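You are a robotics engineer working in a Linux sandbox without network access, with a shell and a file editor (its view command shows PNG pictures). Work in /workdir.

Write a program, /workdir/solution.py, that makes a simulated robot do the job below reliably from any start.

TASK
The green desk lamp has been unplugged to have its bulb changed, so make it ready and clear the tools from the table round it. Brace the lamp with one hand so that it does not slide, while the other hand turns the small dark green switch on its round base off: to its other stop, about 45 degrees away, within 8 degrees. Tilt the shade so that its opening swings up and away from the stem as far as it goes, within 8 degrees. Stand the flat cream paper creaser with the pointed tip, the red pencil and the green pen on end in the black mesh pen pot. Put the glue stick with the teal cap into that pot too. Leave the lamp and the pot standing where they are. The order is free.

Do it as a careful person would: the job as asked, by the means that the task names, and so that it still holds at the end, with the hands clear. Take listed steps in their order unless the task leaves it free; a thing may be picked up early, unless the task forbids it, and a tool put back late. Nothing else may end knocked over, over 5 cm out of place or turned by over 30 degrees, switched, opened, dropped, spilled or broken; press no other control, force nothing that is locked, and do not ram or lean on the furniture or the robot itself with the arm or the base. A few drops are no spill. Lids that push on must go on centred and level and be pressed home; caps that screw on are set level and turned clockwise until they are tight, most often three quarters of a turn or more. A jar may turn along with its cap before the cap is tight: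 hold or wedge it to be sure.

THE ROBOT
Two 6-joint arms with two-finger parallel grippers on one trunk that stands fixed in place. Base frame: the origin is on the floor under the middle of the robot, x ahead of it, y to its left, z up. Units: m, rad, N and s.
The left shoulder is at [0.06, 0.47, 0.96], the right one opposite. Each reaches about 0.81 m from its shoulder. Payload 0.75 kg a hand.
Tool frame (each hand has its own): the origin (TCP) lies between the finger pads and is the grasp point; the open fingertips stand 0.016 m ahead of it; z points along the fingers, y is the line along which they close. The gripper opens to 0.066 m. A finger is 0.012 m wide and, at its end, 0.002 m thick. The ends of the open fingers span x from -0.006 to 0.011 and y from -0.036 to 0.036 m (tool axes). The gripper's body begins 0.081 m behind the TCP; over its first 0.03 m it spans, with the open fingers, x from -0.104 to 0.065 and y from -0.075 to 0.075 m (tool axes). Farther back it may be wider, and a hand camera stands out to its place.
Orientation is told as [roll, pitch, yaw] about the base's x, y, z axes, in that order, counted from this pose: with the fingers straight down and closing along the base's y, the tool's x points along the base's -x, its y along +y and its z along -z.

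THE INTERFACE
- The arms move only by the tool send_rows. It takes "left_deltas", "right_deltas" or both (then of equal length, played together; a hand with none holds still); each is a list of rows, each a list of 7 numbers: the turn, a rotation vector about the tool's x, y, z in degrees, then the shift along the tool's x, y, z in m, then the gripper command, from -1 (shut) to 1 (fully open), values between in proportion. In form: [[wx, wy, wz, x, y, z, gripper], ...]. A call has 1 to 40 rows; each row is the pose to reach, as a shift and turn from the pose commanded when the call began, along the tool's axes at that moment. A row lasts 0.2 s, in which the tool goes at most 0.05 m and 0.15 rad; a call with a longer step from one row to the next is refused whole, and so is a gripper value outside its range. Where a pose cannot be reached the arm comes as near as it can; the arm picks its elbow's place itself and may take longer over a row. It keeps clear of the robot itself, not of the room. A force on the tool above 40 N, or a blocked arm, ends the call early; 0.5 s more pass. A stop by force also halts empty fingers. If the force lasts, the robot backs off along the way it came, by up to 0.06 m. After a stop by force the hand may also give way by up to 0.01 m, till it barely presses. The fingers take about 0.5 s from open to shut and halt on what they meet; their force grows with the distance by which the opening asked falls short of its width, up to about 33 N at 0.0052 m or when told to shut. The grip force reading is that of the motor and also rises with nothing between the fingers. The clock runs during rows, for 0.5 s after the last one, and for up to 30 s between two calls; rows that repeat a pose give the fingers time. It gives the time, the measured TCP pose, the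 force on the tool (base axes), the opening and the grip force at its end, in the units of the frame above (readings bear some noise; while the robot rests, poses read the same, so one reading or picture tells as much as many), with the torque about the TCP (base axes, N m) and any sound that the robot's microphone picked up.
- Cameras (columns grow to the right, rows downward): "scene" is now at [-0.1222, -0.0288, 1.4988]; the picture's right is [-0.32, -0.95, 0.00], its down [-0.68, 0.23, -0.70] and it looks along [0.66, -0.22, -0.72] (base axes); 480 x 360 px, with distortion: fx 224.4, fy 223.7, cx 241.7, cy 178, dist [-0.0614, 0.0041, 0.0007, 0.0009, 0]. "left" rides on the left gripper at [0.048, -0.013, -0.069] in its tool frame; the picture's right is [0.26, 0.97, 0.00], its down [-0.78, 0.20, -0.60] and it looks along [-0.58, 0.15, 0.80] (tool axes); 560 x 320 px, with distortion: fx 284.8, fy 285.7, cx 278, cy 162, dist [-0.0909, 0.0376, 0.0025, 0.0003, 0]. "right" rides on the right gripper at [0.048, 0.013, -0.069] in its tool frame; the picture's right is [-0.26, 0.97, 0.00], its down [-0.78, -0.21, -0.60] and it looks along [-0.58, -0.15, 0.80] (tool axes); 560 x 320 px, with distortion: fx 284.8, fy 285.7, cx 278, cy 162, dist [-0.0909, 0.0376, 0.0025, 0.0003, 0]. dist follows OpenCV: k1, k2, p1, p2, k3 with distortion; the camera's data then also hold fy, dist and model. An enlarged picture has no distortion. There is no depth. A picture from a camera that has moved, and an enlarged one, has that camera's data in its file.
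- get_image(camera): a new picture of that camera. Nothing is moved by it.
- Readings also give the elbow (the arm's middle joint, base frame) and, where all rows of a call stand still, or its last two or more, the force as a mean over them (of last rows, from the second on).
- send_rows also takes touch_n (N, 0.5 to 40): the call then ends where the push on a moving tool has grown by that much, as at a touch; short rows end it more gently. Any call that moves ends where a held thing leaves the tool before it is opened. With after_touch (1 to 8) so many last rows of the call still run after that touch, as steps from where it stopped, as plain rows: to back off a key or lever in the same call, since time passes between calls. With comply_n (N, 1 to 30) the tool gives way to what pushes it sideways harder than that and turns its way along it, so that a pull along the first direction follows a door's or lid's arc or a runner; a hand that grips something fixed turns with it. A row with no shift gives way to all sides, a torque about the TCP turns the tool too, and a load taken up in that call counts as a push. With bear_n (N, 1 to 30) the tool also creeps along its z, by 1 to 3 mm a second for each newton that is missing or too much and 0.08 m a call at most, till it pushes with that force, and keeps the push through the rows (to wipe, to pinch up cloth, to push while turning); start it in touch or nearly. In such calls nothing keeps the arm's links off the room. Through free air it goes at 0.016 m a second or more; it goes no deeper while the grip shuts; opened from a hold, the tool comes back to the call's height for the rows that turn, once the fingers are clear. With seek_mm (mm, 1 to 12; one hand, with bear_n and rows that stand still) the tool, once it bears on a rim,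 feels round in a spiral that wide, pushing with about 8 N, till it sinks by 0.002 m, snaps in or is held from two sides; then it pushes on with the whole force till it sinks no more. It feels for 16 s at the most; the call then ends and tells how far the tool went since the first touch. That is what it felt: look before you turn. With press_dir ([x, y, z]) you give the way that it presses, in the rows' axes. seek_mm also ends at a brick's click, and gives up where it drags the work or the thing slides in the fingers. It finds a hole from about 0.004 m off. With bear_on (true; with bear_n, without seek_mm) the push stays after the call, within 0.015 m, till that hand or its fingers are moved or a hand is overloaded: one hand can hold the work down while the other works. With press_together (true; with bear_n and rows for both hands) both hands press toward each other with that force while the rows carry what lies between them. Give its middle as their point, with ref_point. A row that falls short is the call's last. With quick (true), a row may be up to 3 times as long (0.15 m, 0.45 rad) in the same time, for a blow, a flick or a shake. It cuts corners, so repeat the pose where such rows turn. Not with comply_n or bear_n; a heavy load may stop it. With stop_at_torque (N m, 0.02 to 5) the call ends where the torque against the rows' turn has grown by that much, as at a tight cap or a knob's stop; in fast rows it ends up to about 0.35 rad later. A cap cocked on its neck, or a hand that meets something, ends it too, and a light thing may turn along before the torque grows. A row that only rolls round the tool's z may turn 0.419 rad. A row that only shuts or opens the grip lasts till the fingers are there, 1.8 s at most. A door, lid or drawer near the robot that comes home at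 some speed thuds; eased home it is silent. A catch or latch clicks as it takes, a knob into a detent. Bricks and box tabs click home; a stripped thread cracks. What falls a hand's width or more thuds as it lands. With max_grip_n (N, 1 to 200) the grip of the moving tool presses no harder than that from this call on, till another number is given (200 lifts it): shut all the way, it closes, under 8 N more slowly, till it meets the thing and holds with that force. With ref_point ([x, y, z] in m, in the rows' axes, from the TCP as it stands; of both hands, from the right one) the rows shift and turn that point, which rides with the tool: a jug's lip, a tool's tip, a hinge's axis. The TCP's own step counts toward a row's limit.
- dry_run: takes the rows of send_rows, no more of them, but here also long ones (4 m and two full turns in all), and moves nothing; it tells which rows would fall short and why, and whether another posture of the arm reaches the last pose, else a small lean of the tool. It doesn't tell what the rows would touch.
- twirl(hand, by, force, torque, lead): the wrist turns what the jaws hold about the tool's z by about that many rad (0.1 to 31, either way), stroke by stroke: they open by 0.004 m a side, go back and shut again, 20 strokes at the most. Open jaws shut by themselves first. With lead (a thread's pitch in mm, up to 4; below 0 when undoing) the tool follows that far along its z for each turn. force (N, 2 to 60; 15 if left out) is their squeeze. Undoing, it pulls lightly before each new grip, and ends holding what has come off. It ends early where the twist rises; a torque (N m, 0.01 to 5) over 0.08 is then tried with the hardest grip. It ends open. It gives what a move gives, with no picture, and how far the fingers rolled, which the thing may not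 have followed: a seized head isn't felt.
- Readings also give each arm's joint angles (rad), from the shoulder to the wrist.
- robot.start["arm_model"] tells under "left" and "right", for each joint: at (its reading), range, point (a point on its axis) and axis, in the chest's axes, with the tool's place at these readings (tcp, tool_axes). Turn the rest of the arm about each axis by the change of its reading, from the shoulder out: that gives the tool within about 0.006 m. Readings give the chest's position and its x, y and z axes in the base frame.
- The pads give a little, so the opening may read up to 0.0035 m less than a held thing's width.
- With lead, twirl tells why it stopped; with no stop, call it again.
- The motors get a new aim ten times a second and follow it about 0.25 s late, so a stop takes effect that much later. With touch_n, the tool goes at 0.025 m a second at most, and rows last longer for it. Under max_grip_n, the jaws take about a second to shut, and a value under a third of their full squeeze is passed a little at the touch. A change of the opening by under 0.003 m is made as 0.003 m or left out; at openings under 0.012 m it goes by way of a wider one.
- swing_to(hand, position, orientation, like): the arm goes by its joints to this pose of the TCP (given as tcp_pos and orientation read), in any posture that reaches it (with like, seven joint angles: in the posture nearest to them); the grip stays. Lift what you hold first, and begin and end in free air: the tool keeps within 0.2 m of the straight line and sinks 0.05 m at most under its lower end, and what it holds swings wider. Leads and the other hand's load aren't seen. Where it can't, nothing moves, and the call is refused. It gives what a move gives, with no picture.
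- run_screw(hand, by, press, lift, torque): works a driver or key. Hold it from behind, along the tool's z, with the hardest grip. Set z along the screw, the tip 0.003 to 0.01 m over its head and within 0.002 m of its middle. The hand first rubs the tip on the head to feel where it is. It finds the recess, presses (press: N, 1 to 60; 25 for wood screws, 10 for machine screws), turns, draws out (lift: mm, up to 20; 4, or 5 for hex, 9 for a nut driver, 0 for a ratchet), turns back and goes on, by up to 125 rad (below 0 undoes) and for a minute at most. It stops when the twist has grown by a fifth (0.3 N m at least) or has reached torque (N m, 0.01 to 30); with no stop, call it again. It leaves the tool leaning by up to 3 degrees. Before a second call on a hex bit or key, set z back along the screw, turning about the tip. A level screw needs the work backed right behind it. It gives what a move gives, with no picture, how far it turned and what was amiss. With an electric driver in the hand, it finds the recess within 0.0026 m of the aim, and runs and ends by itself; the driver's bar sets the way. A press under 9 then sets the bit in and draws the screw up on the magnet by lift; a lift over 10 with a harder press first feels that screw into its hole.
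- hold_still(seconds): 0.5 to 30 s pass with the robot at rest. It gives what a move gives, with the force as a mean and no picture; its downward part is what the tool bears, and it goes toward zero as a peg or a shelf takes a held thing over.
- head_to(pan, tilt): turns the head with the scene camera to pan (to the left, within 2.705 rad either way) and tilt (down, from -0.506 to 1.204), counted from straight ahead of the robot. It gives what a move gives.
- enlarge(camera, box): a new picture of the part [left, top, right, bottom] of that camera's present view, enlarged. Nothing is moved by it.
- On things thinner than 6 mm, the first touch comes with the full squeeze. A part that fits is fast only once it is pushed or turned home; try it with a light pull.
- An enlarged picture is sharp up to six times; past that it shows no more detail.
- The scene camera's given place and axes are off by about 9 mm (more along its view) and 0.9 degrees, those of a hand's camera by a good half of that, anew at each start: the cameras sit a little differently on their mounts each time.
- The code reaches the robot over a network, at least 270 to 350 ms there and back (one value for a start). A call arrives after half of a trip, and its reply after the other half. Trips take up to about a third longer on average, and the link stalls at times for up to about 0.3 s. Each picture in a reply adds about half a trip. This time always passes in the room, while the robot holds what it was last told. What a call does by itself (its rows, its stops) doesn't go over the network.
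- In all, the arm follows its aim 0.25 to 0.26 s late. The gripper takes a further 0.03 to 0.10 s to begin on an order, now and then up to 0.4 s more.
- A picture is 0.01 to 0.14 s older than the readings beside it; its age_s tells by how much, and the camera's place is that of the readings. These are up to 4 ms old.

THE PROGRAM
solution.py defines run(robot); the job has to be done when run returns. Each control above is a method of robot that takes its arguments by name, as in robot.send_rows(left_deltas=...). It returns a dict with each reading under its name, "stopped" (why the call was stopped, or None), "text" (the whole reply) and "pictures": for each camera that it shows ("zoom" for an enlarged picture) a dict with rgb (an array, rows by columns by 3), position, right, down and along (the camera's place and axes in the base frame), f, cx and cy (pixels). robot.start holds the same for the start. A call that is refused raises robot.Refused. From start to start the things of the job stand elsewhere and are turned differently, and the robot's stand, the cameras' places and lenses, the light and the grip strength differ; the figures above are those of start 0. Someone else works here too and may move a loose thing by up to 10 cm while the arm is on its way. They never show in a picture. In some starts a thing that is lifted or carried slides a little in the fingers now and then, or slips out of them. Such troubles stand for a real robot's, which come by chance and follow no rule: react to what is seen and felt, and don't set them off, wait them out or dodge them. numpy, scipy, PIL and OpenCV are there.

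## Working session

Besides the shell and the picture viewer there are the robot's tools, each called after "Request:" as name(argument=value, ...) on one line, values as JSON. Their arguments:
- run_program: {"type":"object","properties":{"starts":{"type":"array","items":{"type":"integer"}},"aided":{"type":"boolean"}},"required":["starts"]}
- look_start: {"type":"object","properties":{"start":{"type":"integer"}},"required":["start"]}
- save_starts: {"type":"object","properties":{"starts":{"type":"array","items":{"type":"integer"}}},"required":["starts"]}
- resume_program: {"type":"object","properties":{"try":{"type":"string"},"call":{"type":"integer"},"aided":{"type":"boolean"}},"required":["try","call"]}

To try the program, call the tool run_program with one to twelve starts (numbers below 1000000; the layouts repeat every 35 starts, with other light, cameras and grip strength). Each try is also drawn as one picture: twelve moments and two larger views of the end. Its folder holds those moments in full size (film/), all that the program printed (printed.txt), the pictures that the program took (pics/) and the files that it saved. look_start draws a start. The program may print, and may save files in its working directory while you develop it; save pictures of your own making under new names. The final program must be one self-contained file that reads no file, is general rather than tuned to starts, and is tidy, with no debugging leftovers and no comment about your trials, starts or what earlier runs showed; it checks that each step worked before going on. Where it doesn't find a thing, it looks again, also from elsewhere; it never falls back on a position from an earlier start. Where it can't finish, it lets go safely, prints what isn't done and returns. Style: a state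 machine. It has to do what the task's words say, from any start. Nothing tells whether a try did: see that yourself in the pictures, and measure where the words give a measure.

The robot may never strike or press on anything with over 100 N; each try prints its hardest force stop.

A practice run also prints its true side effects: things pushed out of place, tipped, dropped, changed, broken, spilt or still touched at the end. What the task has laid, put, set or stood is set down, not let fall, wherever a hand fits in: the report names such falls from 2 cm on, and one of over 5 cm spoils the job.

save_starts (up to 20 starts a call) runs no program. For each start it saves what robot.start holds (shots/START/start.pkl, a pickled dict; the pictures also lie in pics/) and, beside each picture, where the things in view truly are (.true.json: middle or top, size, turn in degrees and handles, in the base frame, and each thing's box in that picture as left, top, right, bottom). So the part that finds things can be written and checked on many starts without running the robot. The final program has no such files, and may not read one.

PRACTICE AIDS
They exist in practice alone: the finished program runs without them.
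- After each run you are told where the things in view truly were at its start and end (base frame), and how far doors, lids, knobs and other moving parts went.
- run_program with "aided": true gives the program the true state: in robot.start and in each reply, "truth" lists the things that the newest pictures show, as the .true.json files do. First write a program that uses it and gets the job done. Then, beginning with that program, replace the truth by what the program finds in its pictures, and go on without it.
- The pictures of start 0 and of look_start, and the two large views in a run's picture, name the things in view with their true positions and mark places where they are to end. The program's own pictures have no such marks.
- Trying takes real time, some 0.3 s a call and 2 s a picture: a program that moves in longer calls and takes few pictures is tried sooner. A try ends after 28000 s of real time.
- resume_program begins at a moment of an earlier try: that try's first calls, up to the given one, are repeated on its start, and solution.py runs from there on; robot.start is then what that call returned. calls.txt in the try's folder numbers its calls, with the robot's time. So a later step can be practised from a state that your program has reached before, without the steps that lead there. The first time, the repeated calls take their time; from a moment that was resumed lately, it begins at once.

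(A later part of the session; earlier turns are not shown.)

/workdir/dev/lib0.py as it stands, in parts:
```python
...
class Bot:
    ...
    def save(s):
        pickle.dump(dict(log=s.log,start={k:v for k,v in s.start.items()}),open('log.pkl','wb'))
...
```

```bash
cd /workdir && cat src/60_plans.py
```

```text
# ---------------------------------------------------------------- planning the steps

ATTITUDES = np.r_[leaning(0.0, 0.0, np.radians(np.arange(0, 360, 15))),
                  leaning(*np.radians(combinations(np.arange(0, 360, 15), np.arange(15, 106, 15),
                                                   np.arange(0, 360, 22.5))))]
YAWS = np.radians(np.arange(0, 360, 20))
# The shut fingers' ends, finely, for working out where they touch a thing.
PUSHER = np.array([(3.5 - 0.08 * depth + way * (3 - 0.09 * depth), 0, 16 - depth, 1.6 + 0.38 * depth)
                   for depth in np.arange(1.5, 28, 2.5) for way in (-1, 1)]) / 1000
# Where along the part to push, how far the aim may be off, how far to go past the stop,
# and pairs of an offset along the hinge and how far the fingers reach past the aim.
PUSHES = {"switch": (0.029, 0.0035, np.radians(9), [(0, 0.002), (0, 0.011)]),
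          "shade": (0.085, 0.007, np.radians(4), [(offset, 0.002) for offset in (-0.03, -0.015, 0, 0.015, 0.03)])}
# How far back the hand waits.
HOVER = 0.055
# By how much the fingers are wider than a thing when they come, when they come where room is short, and when they go.
COMING, SQUEEZING_IN, GOING = 0.021, 0.008, 0.014


class Plan(SimpleNamespace):
    """A way for one arm: at least the arm, joint angles q of its main poses, and its merit."""


def best_plans(arm, q, merits, count=1, **more):
    """The best few ways that differ from each other."""
    order, plans = np.argsort(-merits)[:np.isfinite(merits).sum()], []
    while len(order) and len(plans) < count:
        k = order[0]
        plans.append(Plan(arm=arm, q=q[k], merit=merits[k], **{name: values[k] for name, values in more.items()}))
        order = order[travel(q[order, -1], q[k, -1]) > 0.06]
    return plans


def best_of(plans, failure):
    if not plans:
        raise Trouble(failure)
    return max(plans, key=lambda plan: plan.merit)


def hand_for(grip, centre, tool_axes):
    """The hand's pose that has a tool at this pose, raised if the fingertips would be in the table."""
    axes = tool_axes @ np.swapaxes(grip[1], -1, -2)
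    tcp = centre - np.einsum("...ij,...j->...i", axes, grip[0])
    lowest = tcp[..., 2] + (axes[..., 2, :] @ FINGERTIP_CORNERS.T).min(-1)
    return tcp + np.multiply.outer(np.maximum(TABLE - lowest, 0), UP), axes


class Desk:
    """What is known of the things on the table, and the plans that follow from it."""

    def __init__(self, rig):
        self.rig, self.arms = rig, list(rig.arms.values())
        self.lamp, self.pot, self.tools = Lamp(), Pot(), the_tools()
        self.table, self.clutter = None, None
        # Points that are known to be on the table, and the cells of its map where a hand's camera has seen bare wood.
        self.footholds, self.bare = np.zeros((0, 3)), False

    def other(self, arm):
        return self.arms[1 - self.arms.index(arm)]

    def tool_cones(self, place, but=None):
        return [cone for tool in self.tools if tool.place == place and tool is not but for cone in tool.cones()]

    def note_surroundings(self, hand_views):
        """Keep what the first pictures tell of the table and of the things that are no part of the job."""
        tools = self.tool_cones("table")
        known = self.lamp.cones() + self.pot.cones() + tools
        self.clutter = Clutter([self.table] + hand_views, known, self.lamp.frame()[0])
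        self.footholds = np.array([end for cone in known for end in cone[:2] if end[2] < TABLE + 0.015])
        for image, seen in (view.resample(self.table.points) for view in hand_views):
            self.bare = self.bare | (seen & wooden(image, warmth=1.55))
        background = self.table.unmasked().hide([cone_corners(*cone) for cone in grown(tools, 0.008)])
        for tool in self.tools:
            tool.background = background if tool.place else None

    def space(self, arm, opening=None, tool=None, grip=None, lamp=None, targets=(), touching=False, alone=False):
        """The room for an arm. A tool is left out of it, and is carried if its pose in the grip is given.

        If touching, the fingertips and that tool may touch the table; they may always touch the targets.
        If alone, the other arm will be out of the way. Till the clutter is known, all things get a wide berth,
        and a wider one till the cameras are calibrated.
        """
        hand = hand_balls(arm.side, arm.opening() if opening is None else opening)
        carried = hand if grip is None else np.r_[hand, tool.balls(*grip)]
        cones = (self.lamp.cones() if lamp is None else lamp) + self.tool_cones("table", tool)
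        if not self.clutter:
            cones = grown(cones, 0.04 if all(self.rig.calibration.matches.values()) else 0.1)
        obstacles = solids(cones) + [self.pot.wall_distance, platform_distance]
        obstacles += [self.other(arm).distance()] * (not alone) + [table_distance] * (not touching)
        doubts = solids(self.tool_cones("pot", tool))
        doubts += [self.clutter.distance if self.clutter else lambda points: points[..., 2] - TABLE - Clutter.HEIGHT]
        working = np.r_[hand[:, 2] > -0.015, np.ones(len(carried) - len(hand), bool)]
        targets = solids(targets) + [table_distance] * touching
        return Space(arm.side, carried, obstacles, targets, doubts, arm.stops, working)

    def plan_look(self, arm, target, distance, direction):
        """A posture from which the hand's camera sees a point, about along a direction."""
        position, lens_axes = self.rig.calibration.camera_in_tool(arm.side)
        rays = ATTITUDES @ lens_axes @ unit([0.0, -0.2, 1])
        tcps = target - distance * rays - ATTITUDES @ position
        strain = travel(inverse(arm.side, tcps, ATTITUDES)[0], HOME)
        bonus = 5 * rays @ unit(direction) - strain
        q, merits = judge(arm.side, tcps[:, None], ATTITUDES[:, None], [self.space(arm, MAX_OPENING)], bonus, 400)
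        return best_of(best_plans(arm, q, merits), "there is no place to look from")

    def hidden(self, arm, q, points):
        """The share of these points that the arm in each posture hides from the scene camera."""
        centres, radii = arm_balls(arm.side, q, body_balls(arm.side))
        offsets = centres - self.rig.table.position
        along = offsets @ unit(points - self.rig.table.position).T
        return (length(offsets)[..., None] ** 2 - along ** 2 < radii[:, None] ** 2).any(1).mean(1)

    # The lamp

    def brace_plans(self, arm, part):
        """Ways to take the stem between the fingers, out of the part's way: low for the switch, high for the shade."""
        origin, lamp_axes = self.lamp.frame()
        heights, towards, tilt, roll = combinations(np.arange(0.08, 0.24, 0.025), np.radians(np.arange(0, 360, 12)),
                                                    np.radians([50, 60, 70, 80, 90]), [0, np.pi])
        stem = np.stack([np.interp(1000 * heights, Lamp.STEM[:, 2], column) for column in Lamp.STEM.T], -1) / 1000
        axes = leaning(towards, tilt, roll)
        tcps = origin + stem @ lamp_axes.T - axes @ [0.0035, 0, 0.002]
        tcps = np.stack([tcps - back * axes[..., 2] for back in (HOVER, HOVER / 2, 0)], 1)
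        swept = [cone for angle in np.linspace(0, self.lamp.angles[part], 3, endpoint=False)
                 for cone in self.lamp.part_cones(part, angle)]
        space = self.space(arm, 0.045, lamp=self.lamp.cones() + swept)
        q, merits = judge(arm.side, tcps, axes[:, None], [space] * 3, {"switch": -6, "shade": 8}[part] * heights)
        return best_plans(arm, q, merits, 40, tcps=tcps, axes=axes)

    def touch_points(self, part, angle, axes, offsets, overlaps):
        """TCPs at which shut fingers, coming from behind, just touch a part at an angle; and the way they push."""
        pivot, part_axes = self.lamp.part_frame(part, angle)
        hinge = self.lamp.hinge(part)
        way = unit(np.cross(part_axes[:, 2], hinge))
        aims = pivot + PUSHES[part][0] * part_axes[:, 2] + offsets @ [hinge, np.cross(hinge, way)]
        tcps = aims - axes @ FINGERTIP + overlaps[:, None] * axes[..., 2] - 0.08 * way
        tips, surfaces = PUSHER[:, :3] @ np.swapaxes(axes, 1, 2), solids(self.lamp.part_cones(part, angle))
        for _ in range(12):
            gap = np.min([surface(tcps[:, None] + tips) - PUSHER[:, 3] for surface in surfaces], (0, 2))
            tcps = tcps + gap[:, None] * way
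        return tcps, way

    def push_path(self, part, axes, offsets, overlaps, count):
        """TCPs from a hover to just behind a part, and on with it to its stop."""
        angles = np.linspace(self.lamp.angles[part], -PUSHES[part][2], count)
        touches, ways = zip(*[self.touch_points(part, angle, axes, offsets, overlaps) for angle in angles])
        behind = touches[0] - 2 * PUSHES[part][1] * ways[0]
        return np.stack([behind - HOVER * axes[..., 2], behind, *touches], 1), angles

    def push_plans(self, arm, part):
        """Ways to push a part to its stop that meet it squarely and forgive a small error of aim."""
        reach, error, _, aims = PUSHES[part]
        pivot, part_axes = self.lamp.part_frame(part)
        attitudes = ATTITUDES[inverse(arm.side, pivot + reach * part_axes[:, 2], ATTITUDES)[1] > -0.15]
        attitude, aim = combinations(np.arange(len(attitudes)), np.arange(len(aims)))
        axes, offsets, overlaps = attitudes[attitude], np.array(aims)[aim] * [1, 0], np.array(aims)[aim, 1]
        tcps, angles = self.push_path(part, axes, offsets, overlaps, 3)
        other_part = "shade" if part == "switch" else "switch"
        rest = self.lamp.base_cones() + self.lamp.stem_cones() + self.lamp.part_cones(other_part)
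        spaces = [self.space(arm, 0.0, lamp=rest, targets=self.lamp.part_cones(part, angle))
                  for angle in np.r_[angles[[0, 0]], angles]]
        q, merits = judge(arm.side, tcps, axes[:, None], spaces, most=4000)
        alive = np.flatnonzero(np.isfinite(merits))
        slopes = []
        for k, angle in enumerate(angles):
            for miss in error * np.array([(1, 0), (-1, 0), (0, 1), (0, -1)]):
                moved, way = self.touch_points(part, angle, axes[alive], offsets[alive] + miss, overlaps[alive])
                slopes.append(np.abs((moved - tcps[alive, k + 2]) @ way) / error)
        merits[alive] -= np.where(np.max(slopes, 0) < 2, 1.5 * np.max(slopes, 0) + 2.5 * np.mean(slopes, 0), np.inf)
        return best_plans(arm, q, merits, 25, axes=axes, offsets=offsets, overlaps=overlaps)

    def plan_braced_push(self, part):
        """A way for one arm to hold the lamp and one for the other to push the part."""
        pairs = []
        for arm in self.arms:
            holder = self.other(arm)
            pushes = self.push_plans(arm, part)
            for brace in self.brace_plans(holder, part) if pushes else []:
                centres, radii = arm_balls(holder.side, brace.q[-1:], hand_balls(holder.side, 0.012))
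                for push in pushes:
                    balls = arm_balls(arm.side, push.q, hand_balls(arm.side, 0.0))
                    gap = (balls_distance(centres[0], radii, balls[0]) - balls[1]).min() - 0.012
                    if gap > LEAST_GAP:
                        pairs.append(Plan(brace=brace, push=push,
                                          merit=0.6 * brace.merit + push.merit + merit(1.0, gap)))
        return best_of(pairs, f"the hands can't get at the {part} together")

    # The tools

    def grips(self, tool):
        """Poses in the hand that a tool can be taken with as it stands or lies, and a bonus for each."""
        centre, axes = (part[0] for part in tool.resting(np.zeros((1, 3)), tool.upright()))
        if tool.upright():
            towards, tilt, roll = combinations(np.radians(np.arange(0, 360, 15)), np.radians([0, 15, 30]), [0, np.pi])
            hand_axes = leaning(towards, tilt, roll)
            tcps = centre + (tool.length - tool.width) / 2 * UP - hand_axes @ [0.0035, 0, 0.008]
        else:
            hold, tilt, roll = combinations(tool.holds, np.radians([-45, -30, -15, 0, 15, 30, 45]), [0, np.pi])
            hand_axes = leaning(0 * tilt, tilt, roll)
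            tcps = centre + np.outer(hold, [1, 0, 0]) - hand_axes @ PADS
            tcps[:, 2] = TABLE + max(0.0, tool.thickness / 2 - 0.007) - (hand_axes[:, 2] @ FINGERTIP_CORNERS.T).min(1)
        return relative(tcps, hand_axes, centre, axes), -0.5 * np.abs(tilt)

    def table_ways(self, arm, tool, grip, centre, tool_axes, bonus, slack=COMING):
        """Ways from a hover down to a tool on the table and up with it, for many grips or for many poses."""
        tcps, axes = hand_for(grip, centre, tool_axes)
        back = -HOVER * axes[..., 2]
        tcps = np.stack([tcps + back, tcps + back / 2, tcps, tcps + 0.03 * UP, tcps + 0.06 * UP], 1)
        spaces = [self.space(arm, tool.width + slack, tool, touching=True, alone=True)] * 3
        spaces += [self.space(arm, tool.width, tool, alone=True)] * 2
        return judge(arm.side, tcps, axes[:, None], spaces, bonus)

    def plan_lift(self, arm, tool, grip):
        """Steps that take a gripped tool up, first sideways if the cord hangs over it or the table's edge is near."""
        tcp, axes = arm.pose()
        slides = np.r_[[np.zeros(3)], ring(0.005 * UP, 0.02, 8), ring(0.005 * UP, 0.04, 8)]
        tcps = tcp + slides[:, None] * np.c_[[0.6, 1, 1, 1, 1]] + np.outer([0, 0, 0.02, 0.04, 0.06], UP)
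        space = self.space(arm, None, tool, grip, touching=True)
        q, merits = judge(arm.side, tcps, axes, [space] * 5, -18 * length(slides))
        best = np.argmax(merits - 0.3 * self.drop_risk(arm, grip, q[:, -1]))
        return [slides[best], 0.055 * UP] if best else [0.06 * UP]

    def mouth_gap(self, tool, feet, upward, across):
        """By how much a tool's foot, coming down to these places, misses the rim and the tops of the pot's tools."""
        edges = feet + np.multiply.outer([-0.5, 0, 0.5], (tool.width - tool.thickness) * across)

        def miss(point):
            return length(edges + upward * (point[2] - feet[:, 2:]) / upward[:, 2:] - point)

        gaps = [Pot.MOUTH - miss(self.pot.centre + Pot.HEIGHT * UP)]
        gaps += [miss(other.end(1)) - other.thickness / 2 for other in self.tools if other.place == "pot"]
        return np.min(gaps, (0, 1)) - tool.thickness / 2

    def insert_plans(self, arm, tool, grip, finely=False, drop=0.005, near=None):
        """The best way to lower a held tool into the pot, the end that is farther from the fingers first."""
        down = grip[1][:, 0] * np.sign((grip[0] - PADS) @ grip[1][:, 0])
        foot = grip[0] + tool.length / 2 * down
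        rings = ((0.0, 1), (0.009, 6), (0.018, 12), (0.025, 12)) if finely else ((0.0, 1), (0.018, 6))
        places = np.concatenate([ring(0, radius, count) for radius, count in rings])
        leans = np.r_[[np.eye(3)], turn(ring(0, 0.16, 6))] if finely else np.eye(3)[None]
        place, lean, spin = combinations(np.arange(len(places)), np.arange(len(leans)),
                                         np.radians(np.arange(0, 360, 15)))
        axes = leans[lean] @ about_z(spin) @ Rotation.align_vectors(-UP, down)[0].as_matrix()
        feet, upward = self.pot.centre + places[place] + (Pot.FLOOR + drop) * UP, leans[lean][..., 2]
        heights = np.array([Pot.HEIGHT + 0.022, Pot.HEIGHT - 0.016 - drop, 0.04, 0])
        tcps = (feet - axes @ foot)[:, None] + heights[:, None] * upward[:, None]
        tcps = np.concatenate([tcps, tcps[:, -1:], tcps[:, -1:] + 0.04 * unit(UP - axes[:, None, :, 2])], 1)
        hovers = inverse(arm.side, tcps[:, 0], axes)[0]
        watched = np.concatenate([ring(self.pot.centre + z * UP, 0.03, 4) for z in (0.02, 0.1, 0.15)])
        bonus = -2 * self.hidden(arm, hovers, watched)
        if tool.stands:
            bonus += 1.6 * ramp(length(places[place]), 0, 0.018) - 1.0 - 0.5 * (lean > 0)
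        else:
            bonus += 2 * (upward * axes[..., 2])[:, :2].sum(1)
            bonus -= 5 * ramp(self.mouth_gap(tool, feet, upward, axes @ grip[1][:, 1]), 0.012, 0) ** 2
        if near is not None:
            bonus -= 6 * travel(hovers, near)
        spaces = [self.space(arm, tool.width, tool, grip, touching=True)] * 4
        spaces += [self.space(arm, tool.width + GOING, tool)] * 2
        q, merits = judge(arm.side, tcps, axes[:, None], spaces, bonus, 1200)
        return best_plans(arm, q, merits - 30 * drop, tcps=tcps, axes=axes, feet=feet, upward=upward)

    def gentlest_insert(self, arm, tool, grip, **options):
        """Ways into the pot that set the tool on its floor, or else as near to it as the fingers can get."""
        for drop in (0.005, 0.017, 0.035)[:1 + 2 * tool.stands]:
            plans = self.insert_plans(arm, tool, grip, drop=drop, **options)
            if plans:
                break
        return plans

    def inward(self, points):
        """How far points are behind the table's front edge, which is only known to be before where things have lain."""
        ahead = points[..., None, :] - self.footholds
        return (ahead[..., 0] - 0.06 * np.abs(ahead[..., 1])).max(-1) + 0.015

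    def drop_risk(self, arm, grip, q):
        """How bad it would be to lose a held tool in these postures: best is low and well behind the table's edge."""
        tcp, axes, _, _ = forward(arm.side, q)
        centre = tcp + axes @ grip[0]
        return 8 * ramp(self.inward(centre), 0.13, 0.0) ** 2 + 2 * ramp(centre[..., 2] - TABLE, 0.08, 0.3)

    def free_poses(self, tool):
        """Poses for a tool on bare wood, with a bonus for plain view and for room to the edge and to other things."""
        trials = np.array(combinations(np.arange(0.24, 0.66, 0.025), np.arange(-0.4, 0.42, 0.025), YAWS)).T
        centres, axes = tool.resting(trials, tool.upright())
        points = centres[:, None] + np.linspace(-0.5, 0.5, 7)[:, None] * tool.length * axes[:, None, :, 0]
        cells = tuple(np.moveaxis(self.table.cell(points), -1, 0))
        own = self.table.unmasked().hide([cone_corners(*cone) for cone in grown(tool.cones(), 0.008)])
        in_view = self.table.wood | (own.clear == 0)
        bare = cv2.morphologyEx((in_view | self.bare).astype(np.uint8), cv2.MORPH_CLOSE, np.ones((7, 7), np.uint8))
        others = solids(self.lamp.cones() + self.pot.cones() + self.tool_cones("table", tool))
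        room = [PIXEL * cv2.distanceTransform(bare, cv2.DIST_L2, 3)[cells], self.inward(points)]
        room += [distance(points) for distance in others]
        room = np.min(room, (0, 2)) - tool.width / 2
        bonus = 25 * (np.minimum(room, 0.05) - 0.05) - 2 * (1 - in_view[cells].mean(1))
        return centres[room > 0.012], axes[room > 0.012], bonus[room > 0.012]

    def plan_put_down(self, arm, tool, grip, takers=()):
        """A way to lay a held tool down: nearby, or where one of the takers (arm, grip, merit) can go on with it."""
        centres, axes, bonus = self.free_poses(tool)
        if takers:
            onward = np.max([self.table_ways(taker, tool, its_grip, centres, axes, bonus)[1] + worth
                             for taker, its_grip, worth in takers], 0)
            bonus = onward.reshape(-1, len(YAWS)).max(1).repeat(len(YAWS)) if tool.upright() else onward
        else:
            bonus = bonus - 5 * length(centres - arm.pose()[0])
        q, merits = self.table_ways(arm, tool, grip, centres, axes, bonus)
        return best_plans(arm, q, merits, centre=centres, tool_axes=axes)

    def plan_grasp(self, tool):
        """A grasp from which the tool can go into the pot; its takers are those who do that if this arm can't."""
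        (grip_centres, grip_axes), bonus = self.grips(tool)
        grips = list(zip(grip_centres, grip_axes))
        direct, grasps, takers = [], [], []
        for arm in self.arms:
            known = {}
            worth = np.full(len(grips), -np.inf)
            for k, grip in enumerate(grips if length(self.pot.centre - shoulder(arm.side)) < 0.85 else []):
                key = tuple(np.round(np.r_[500 * grip[0], 20 * grip[1][:, 0]]).astype(int))
                if key not in known:
                    known[key] = max([plan.merit for plan in self.gentlest_insert(arm, tool, grip)], default=-np.inf)
                worth[k] = known[key]
            for slack, cost in ((COMING, 0), (SQUEEZING_IN, 2.5)):
                q, merits = self.table_ways(arm, tool, (grip_centres, grip_axes), tool.centre, tool.axes,
                                            bonus - cost, slack)
                more = {"grip": grips, "opening": [tool.width + slack] * len(grips), "takers": [()] * len(grips)}
                direct += best_plans(arm, q, merits + worth, **more)
                grasps += best_plans(arm, q, merits, 3, **more)
            best_by_tilt = [np.where(bonus == level, worth, -np.inf).argmax()
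                            for level in np.unique(bonus[np.isfinite(worth)])]
            takers += [(arm, grips[k], worth[k] + bonus[k]) for k in best_by_tilt]
        if takers and max([plan.merit for plan in direct], default=0) < 3:
            for grasp in sorted(grasps, key=lambda plan: -plan.merit)[:6]:
                direct += [Plan(**dict(vars(grasp), takers=takers, merit=min(grasp.merit, 3) + put.merit - 7.5))
                           for put in self.plan_put_down(grasp.arm, tool, grasp.grip, takers)]
        return best_of(direct, f"there is no way to get the {tool.name} into the pot")
```

```bash
cd /workdir && python3 -c "
from PIL import Image, ImageDraw
names=['223_zoom','227_right','228_zoom','239_zoom','240_zoom','241_zoom','244_right','245_zoom','254_right']
W,H=560,340
im=Image.new('RGB',(W*3,H*3))
for k,n in enumerate(names):
    p=Image.open(f'runs/041_start319/pics/{n}.png').convert('RGB'); print(n,p.size); p.thumbnail((W,H)); ImageDraw.Draw(p).text((3,3),n,fill='yellow'); im.paste(p,(k%3*W,k//3*H))
im.save('/tmp/m.png')
"
```

```text
223_zoom (480, 358)
227_right (560, 320)
228_zoom (480, 358)
239_zoom (480, 358)
240_zoom (480, 358)
241_zoom (480, 358)
244_right (560, 320)
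245_zoom (480, 358)
254_right (560, 320)
```

View /tmp/m.png

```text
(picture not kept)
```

```bash
cd /workdir && cat src/40_planning.py
```

```text
# ---------------------------------------------------------------- keeping clear

# No way may have less than the least gap. One that runs into a doubt counts as having a gap between the two.
LEAST_GAP, DOUBT_GAP = 0.002, 0.003
PLATFORM_FRONT, PLATFORM_TOP = 0.17, 0.835


def finger_balls(opening):
    """Balls (x, y, z, radius in tool axes) that fill the two fingers."""
    rows = ((14, 2, (0.5, 6.5)), (7, 3, (-2, 8)), (-1, 4.5, (-4, 9.5)), (-11, 6.5, (-6, 11)),
            (-23, 9, (-9, 12)), (-36, 11, (-13, 15)), (-51, 12, (-19, 0, 19)), (-68, 12, (-11, 11)))
    one = np.array([(x, r, z, r) for z, r, xs in rows for x in xs]) / 1000 + [0, opening / 2, 0, 0]
    return np.r_[one, one * [1, -1, 1, 1]]


def finger_solids(opening):
    """Corners of two wedges that cover the fingers with a little to spare."""
    sections = np.array([(18, -4, 10, 4), (-20, -20, 18, 21), (-58, -35, 33, 28)]) / 1000
    sections = np.concatenate([np.linspace(a, b, 6) for a, b in zip(sections, sections[1:])])
    wedge = np.array([(x, opening / 2 + y, z) for z, back, front, thick in sections for x in (back, front)
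                      for y in (-0.0025, thick)])
    return np.array([wedge, wedge * [1, -1, 1]])


def body_balls(side):
    """Balls that cover the rail, the two camera housings and the wrist with a little to spare."""
    rail = [(x, y, -88, 15) for x in (-12, 12) for y in np.linspace(-62, 62, 7)]
    housing = [(x, y, z, 19) for x, z in ((-77, -124), (-102, -113)) for y in (-12, 12)] + [(-48, 0, -130, 16)]
    camera = [(53, -13 * side, -82, 16), (33, -13 * side, -86, 9)]
    wrist = [(-6, 0, -120, 34), (0, 0, -160, 36), (0, 0, -200, 38)]
    return (np.array(rail + housing + camera + wrist) + [0, 0, 0, 3]) / 1000


def hand_balls(side, opening):
    return np.r_[finger_balls(opening), body_balls(side)]


def arm_balls(side, q, carried):
    """Centres and radii of the balls of a whole arm; carried are those that ride on the tool."""
    tcp, axes, elbow, forearm = forward(side, q)
    hand = tcp[:, None] + carried[:, :3] @ np.swapaxes(axes, 1, 2)
    lower = elbow[:, None] + np.linspace(0, 0.26, 7)[:, None] * forearm[:, None, :, 2]
    upper = elbow[:, None] + np.array([0.2, 0.4, 0.6])[:, None] * (shoulder(side) - elbow)[:, None]
    radii = np.r_[carried[:, 3], [0.05, 0.043, 0.041, 0.045, 0.055, 0.055, 0.047], [0.065] * 3]
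    return np.concatenate([hand, lower, upper], 1), radii


def corner_distance(a, b):
    """Signed distance from a square corner, given the distances from its two faces."""
    return np.hypot(np.maximum(a, 0), np.maximum(b, 0)) + np.minimum(np.maximum(a, b), 0)


def cone_distance(start, end, start_radius, end_radius, points):
    """Signed distance of points from a solid cone with flat ends."""
    size = length(end - start)
    offset = points - start
    along = offset @ ((end - start) / size)
    radial = np.sqrt(np.maximum(np.einsum("...i,...i", offset, offset) - along ** 2, 0))
    flare = (end_radius - start_radius) / size
    side = (radial - start_radius - flare * np.clip(along, 0, size)) / np.hypot(1, flare)
    return corner_distance(side, np.maximum(-along, along - size))


def solids(cones):
    """Distance functions of cones."""
    return [partial(cone_distance, *cone) for cone in cones]


def table_distance(points):
    return points[..., 2] - TABLE


def platform_distance(points):
    return corner_distance(points[..., 0] - PLATFORM_FRONT, points[..., 2] - PLATFORM_TOP)


def balls_distance(centres, radii, points):
    squares = (points ** 2).sum(-1)[..., None] - 2 * points @ centres.T + (centres ** 2).sum(-1)
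    return (np.sqrt(np.maximum(squares, 0)) - radii).min(-1)


class Space:
    """The room that one arm has to move in.

    Obstacles, targets and doubts are distance functions. The working balls among the carried
    ones may touch the targets. Doubts, and the postures at which the arm has been stopped,
    are kept clear of where that can be done.
    """

    def __init__(self, side, carried, obstacles, targets, doubts, stops, working):
        self.side, self.carried, self.obstacles, self.targets, self.doubts = side, carried, obstacles, targets, doubts
        self.stops, self.working = stops, np.flatnonzero(working)

    def gaps(self, q):
        """For each posture, the gaps to things, to the arm's own limits, to doubts and to stops."""
        return np.concatenate([self.batch(q[k:k + 400]) for k in range(0, len(q), 400)] or [np.zeros((0, 4))])

    def batch(self, q):
        centres, radii = arm_balls(self.side, q, self.carried)

        def nearest(distances):
            return np.min([distance(centres) for distance in distances] + [np.ones(centres.shape[:2])], 0) - radii

        target, hand = nearest(self.targets), len(self.carried)
        target[:, self.working] = 1.0
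        things = np.minimum(nearest(self.obstacles), target).min(-1)
        own = length(centres[:, :hand] - shoulder(self.side) + 0.04 * UP) - radii[:hand] - 0.11
        stops = np.min([travel(q, stop) - 0.03 for stop in self.stops] + [np.ones(len(q))], 0)
        doubts = np.c_[nearest(self.doubts).min(-1), stops]
        return np.c_[things, np.minimum(own.min(-1), wrist_room(self.side, q)),
                     np.maximum(doubts, DOUBT_GAP + 0.02 * doubts)]

    def route(self, start, goal, risk=None):
        """Waypoints from start to goal that keep each gap at a margin, or at as much as the two ends allow.

        Where there is no such way, a smaller margin will do.
        """
        ends = np.array([start, goal])
        at_ends, far = self.gaps(ends), length(np.subtract(*forward(self.side, ends)[0])) > 0.08

        def keeps(margin, a, b):
            q = np.linspace(a, b, 2 + int(travel(a, b) / 0.012))
            needed = [gaps - 0.003 + 4 * margin * travel(q, end)[:, None] for gaps, end in zip(at_ends, ends)]
            return np.all(self.gaps(q) > np.minimum(margin, np.min(needed, 0)))

        for passable in (partial(keeps, 0.025), partial(keeps, 0.015)):
            path = ends if passable(start, goal) else explore(start, goal, passable)
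            if len(path):
                return improve(path, passable, risk) if risk and (far or len(path) > 2) else path
        raise Trouble("there is no clear way for the arm")


def explore(start, goal, passable):
    """A passable path, found by growing a tree from each end till the two meet; it is empty if they don't."""
    rng = np.random.default_rng(0)
    trees = [[(start,)], [(goal,)]]
    for attempt in range(1500):
        own, other = trees[attempt % 2], trees[1 - attempt % 2]
        aim = start + rng.uniform() * (goal - start) + rng.normal(size=6) * [0.3, 0.4, 0.4, 0.5, 0.5, 0.5]
        aim = np.clip(aim, JOINT_LOW, JOINT_HIGH)
        branch = min(own, key=lambda path: travel(path[-1], aim))
        aim = branch[-1] + (aim - branch[-1]) * min(1, rng.uniform(0.05, 0.3) / travel(branch[-1], aim))
        if not passable(branch[-1], aim):
            continue
        own.append(branch + (aim,))
        link = min(other, key=lambda path: travel(path[-1], aim))
        if passable(aim, link[-1]):
            path = list(own[-1] + link[::-1])[::1 - 2 * (attempt % 2)]
            short = [0]
            while short[-1] < len(path) - 1:
                short.append(next(k for k in range(len(path) - 1, short[-1], -1)
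                                  if k == short[-1] + 1 or passable(path[short[-1]], path[k])))
            return np.array([path[k] for k in short])
    return []


def improve(path, passable, risk):
    """Bend a passable path so that it gets shorter and keeps to postures of little risk."""
    def cost(a, b, c):
        return travel([a, b], [b, c]) @ (1 + risk(np.linspace([a, b], [b, c], 7)).mean(0))

    rng = np.random.default_rng(0)
    path = np.insert(path, np.arange(1, len(path)), (path[1:] + path[:-1]) / 2, 0)
    for k in rng.integers(1, len(path) - 1, 250 * (len(path) - 2)):
        before, old, after = path[k - 1:k + 2]
        new = old + rng.uniform(0, 0.4) * ((before + after) / 2 - old) + rng.uniform(0, 0.15) * rng.normal(size=6)
        new = np.clip(new, JOINT_LOW, JOINT_HIGH)
        better = cost(before, new, after) < cost(before, old, after) - 0.002
        if better and passable(before, new) and passable(new, after):
            path[k] = new
    return path


def travel(a, b):
    """About how far the hand's parts go between two postures."""
    return length((np.asarray(a) - b) * [0.55, 0.55, 0.42, 0.18, 0.22, 0.12])


def solve_line(side, tcps, axes):
    """Joint angles along rows of poses (..., n), and the least room that they leave to the limits."""
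    q, room = inverse(side, tcps, np.broadcast_to(axes, tcps.shape + (3,)))
    smooth = np.abs(np.diff(q, axis=-2)).max((-1, -2), initial=0) < 1.0
    return q, np.where(smooth, room.min(-1), -1.0)


def merit(room, gap):
    """How good a way is, from the room to the joints' limits and the gap to the surroundings."""
    good = (room > 0.02) & (gap > LEAST_GAP)
    ease = np.sqrt(ramp(room, 0, 0.3)) + 2 * np.sqrt(ramp(gap, LEAST_GAP, 0.02))
    return np.where(good, ease - 4 * np.sqrt(ramp(gap, DOUBT_GAP, LEAST_GAP)), -np.inf)


def judge(side, tcps, axes, spaces, bonus=0.0, most=1500):
    """Joint angles and merit of many ways, each a few poses (ways, poses, 3) with a space for each pose."""
    q, room = solve_line(side, tcps, axes)
    hope = merit(room, 1.0) + bonus
    alive = np.argsort(-hope)[:min(most, np.isfinite(hope).sum())]
    gap = np.zeros(len(q))
    gap[alive] = 1.0
    for k, space in reversed(list(enumerate(spaces))):
        gap[alive] = np.minimum(gap[alive], space.gaps(q[alive, k]).min(-1))
        alive = alive[gap[alive] > LEAST_GAP]
    return q, merit(room, gap) + bonus
```

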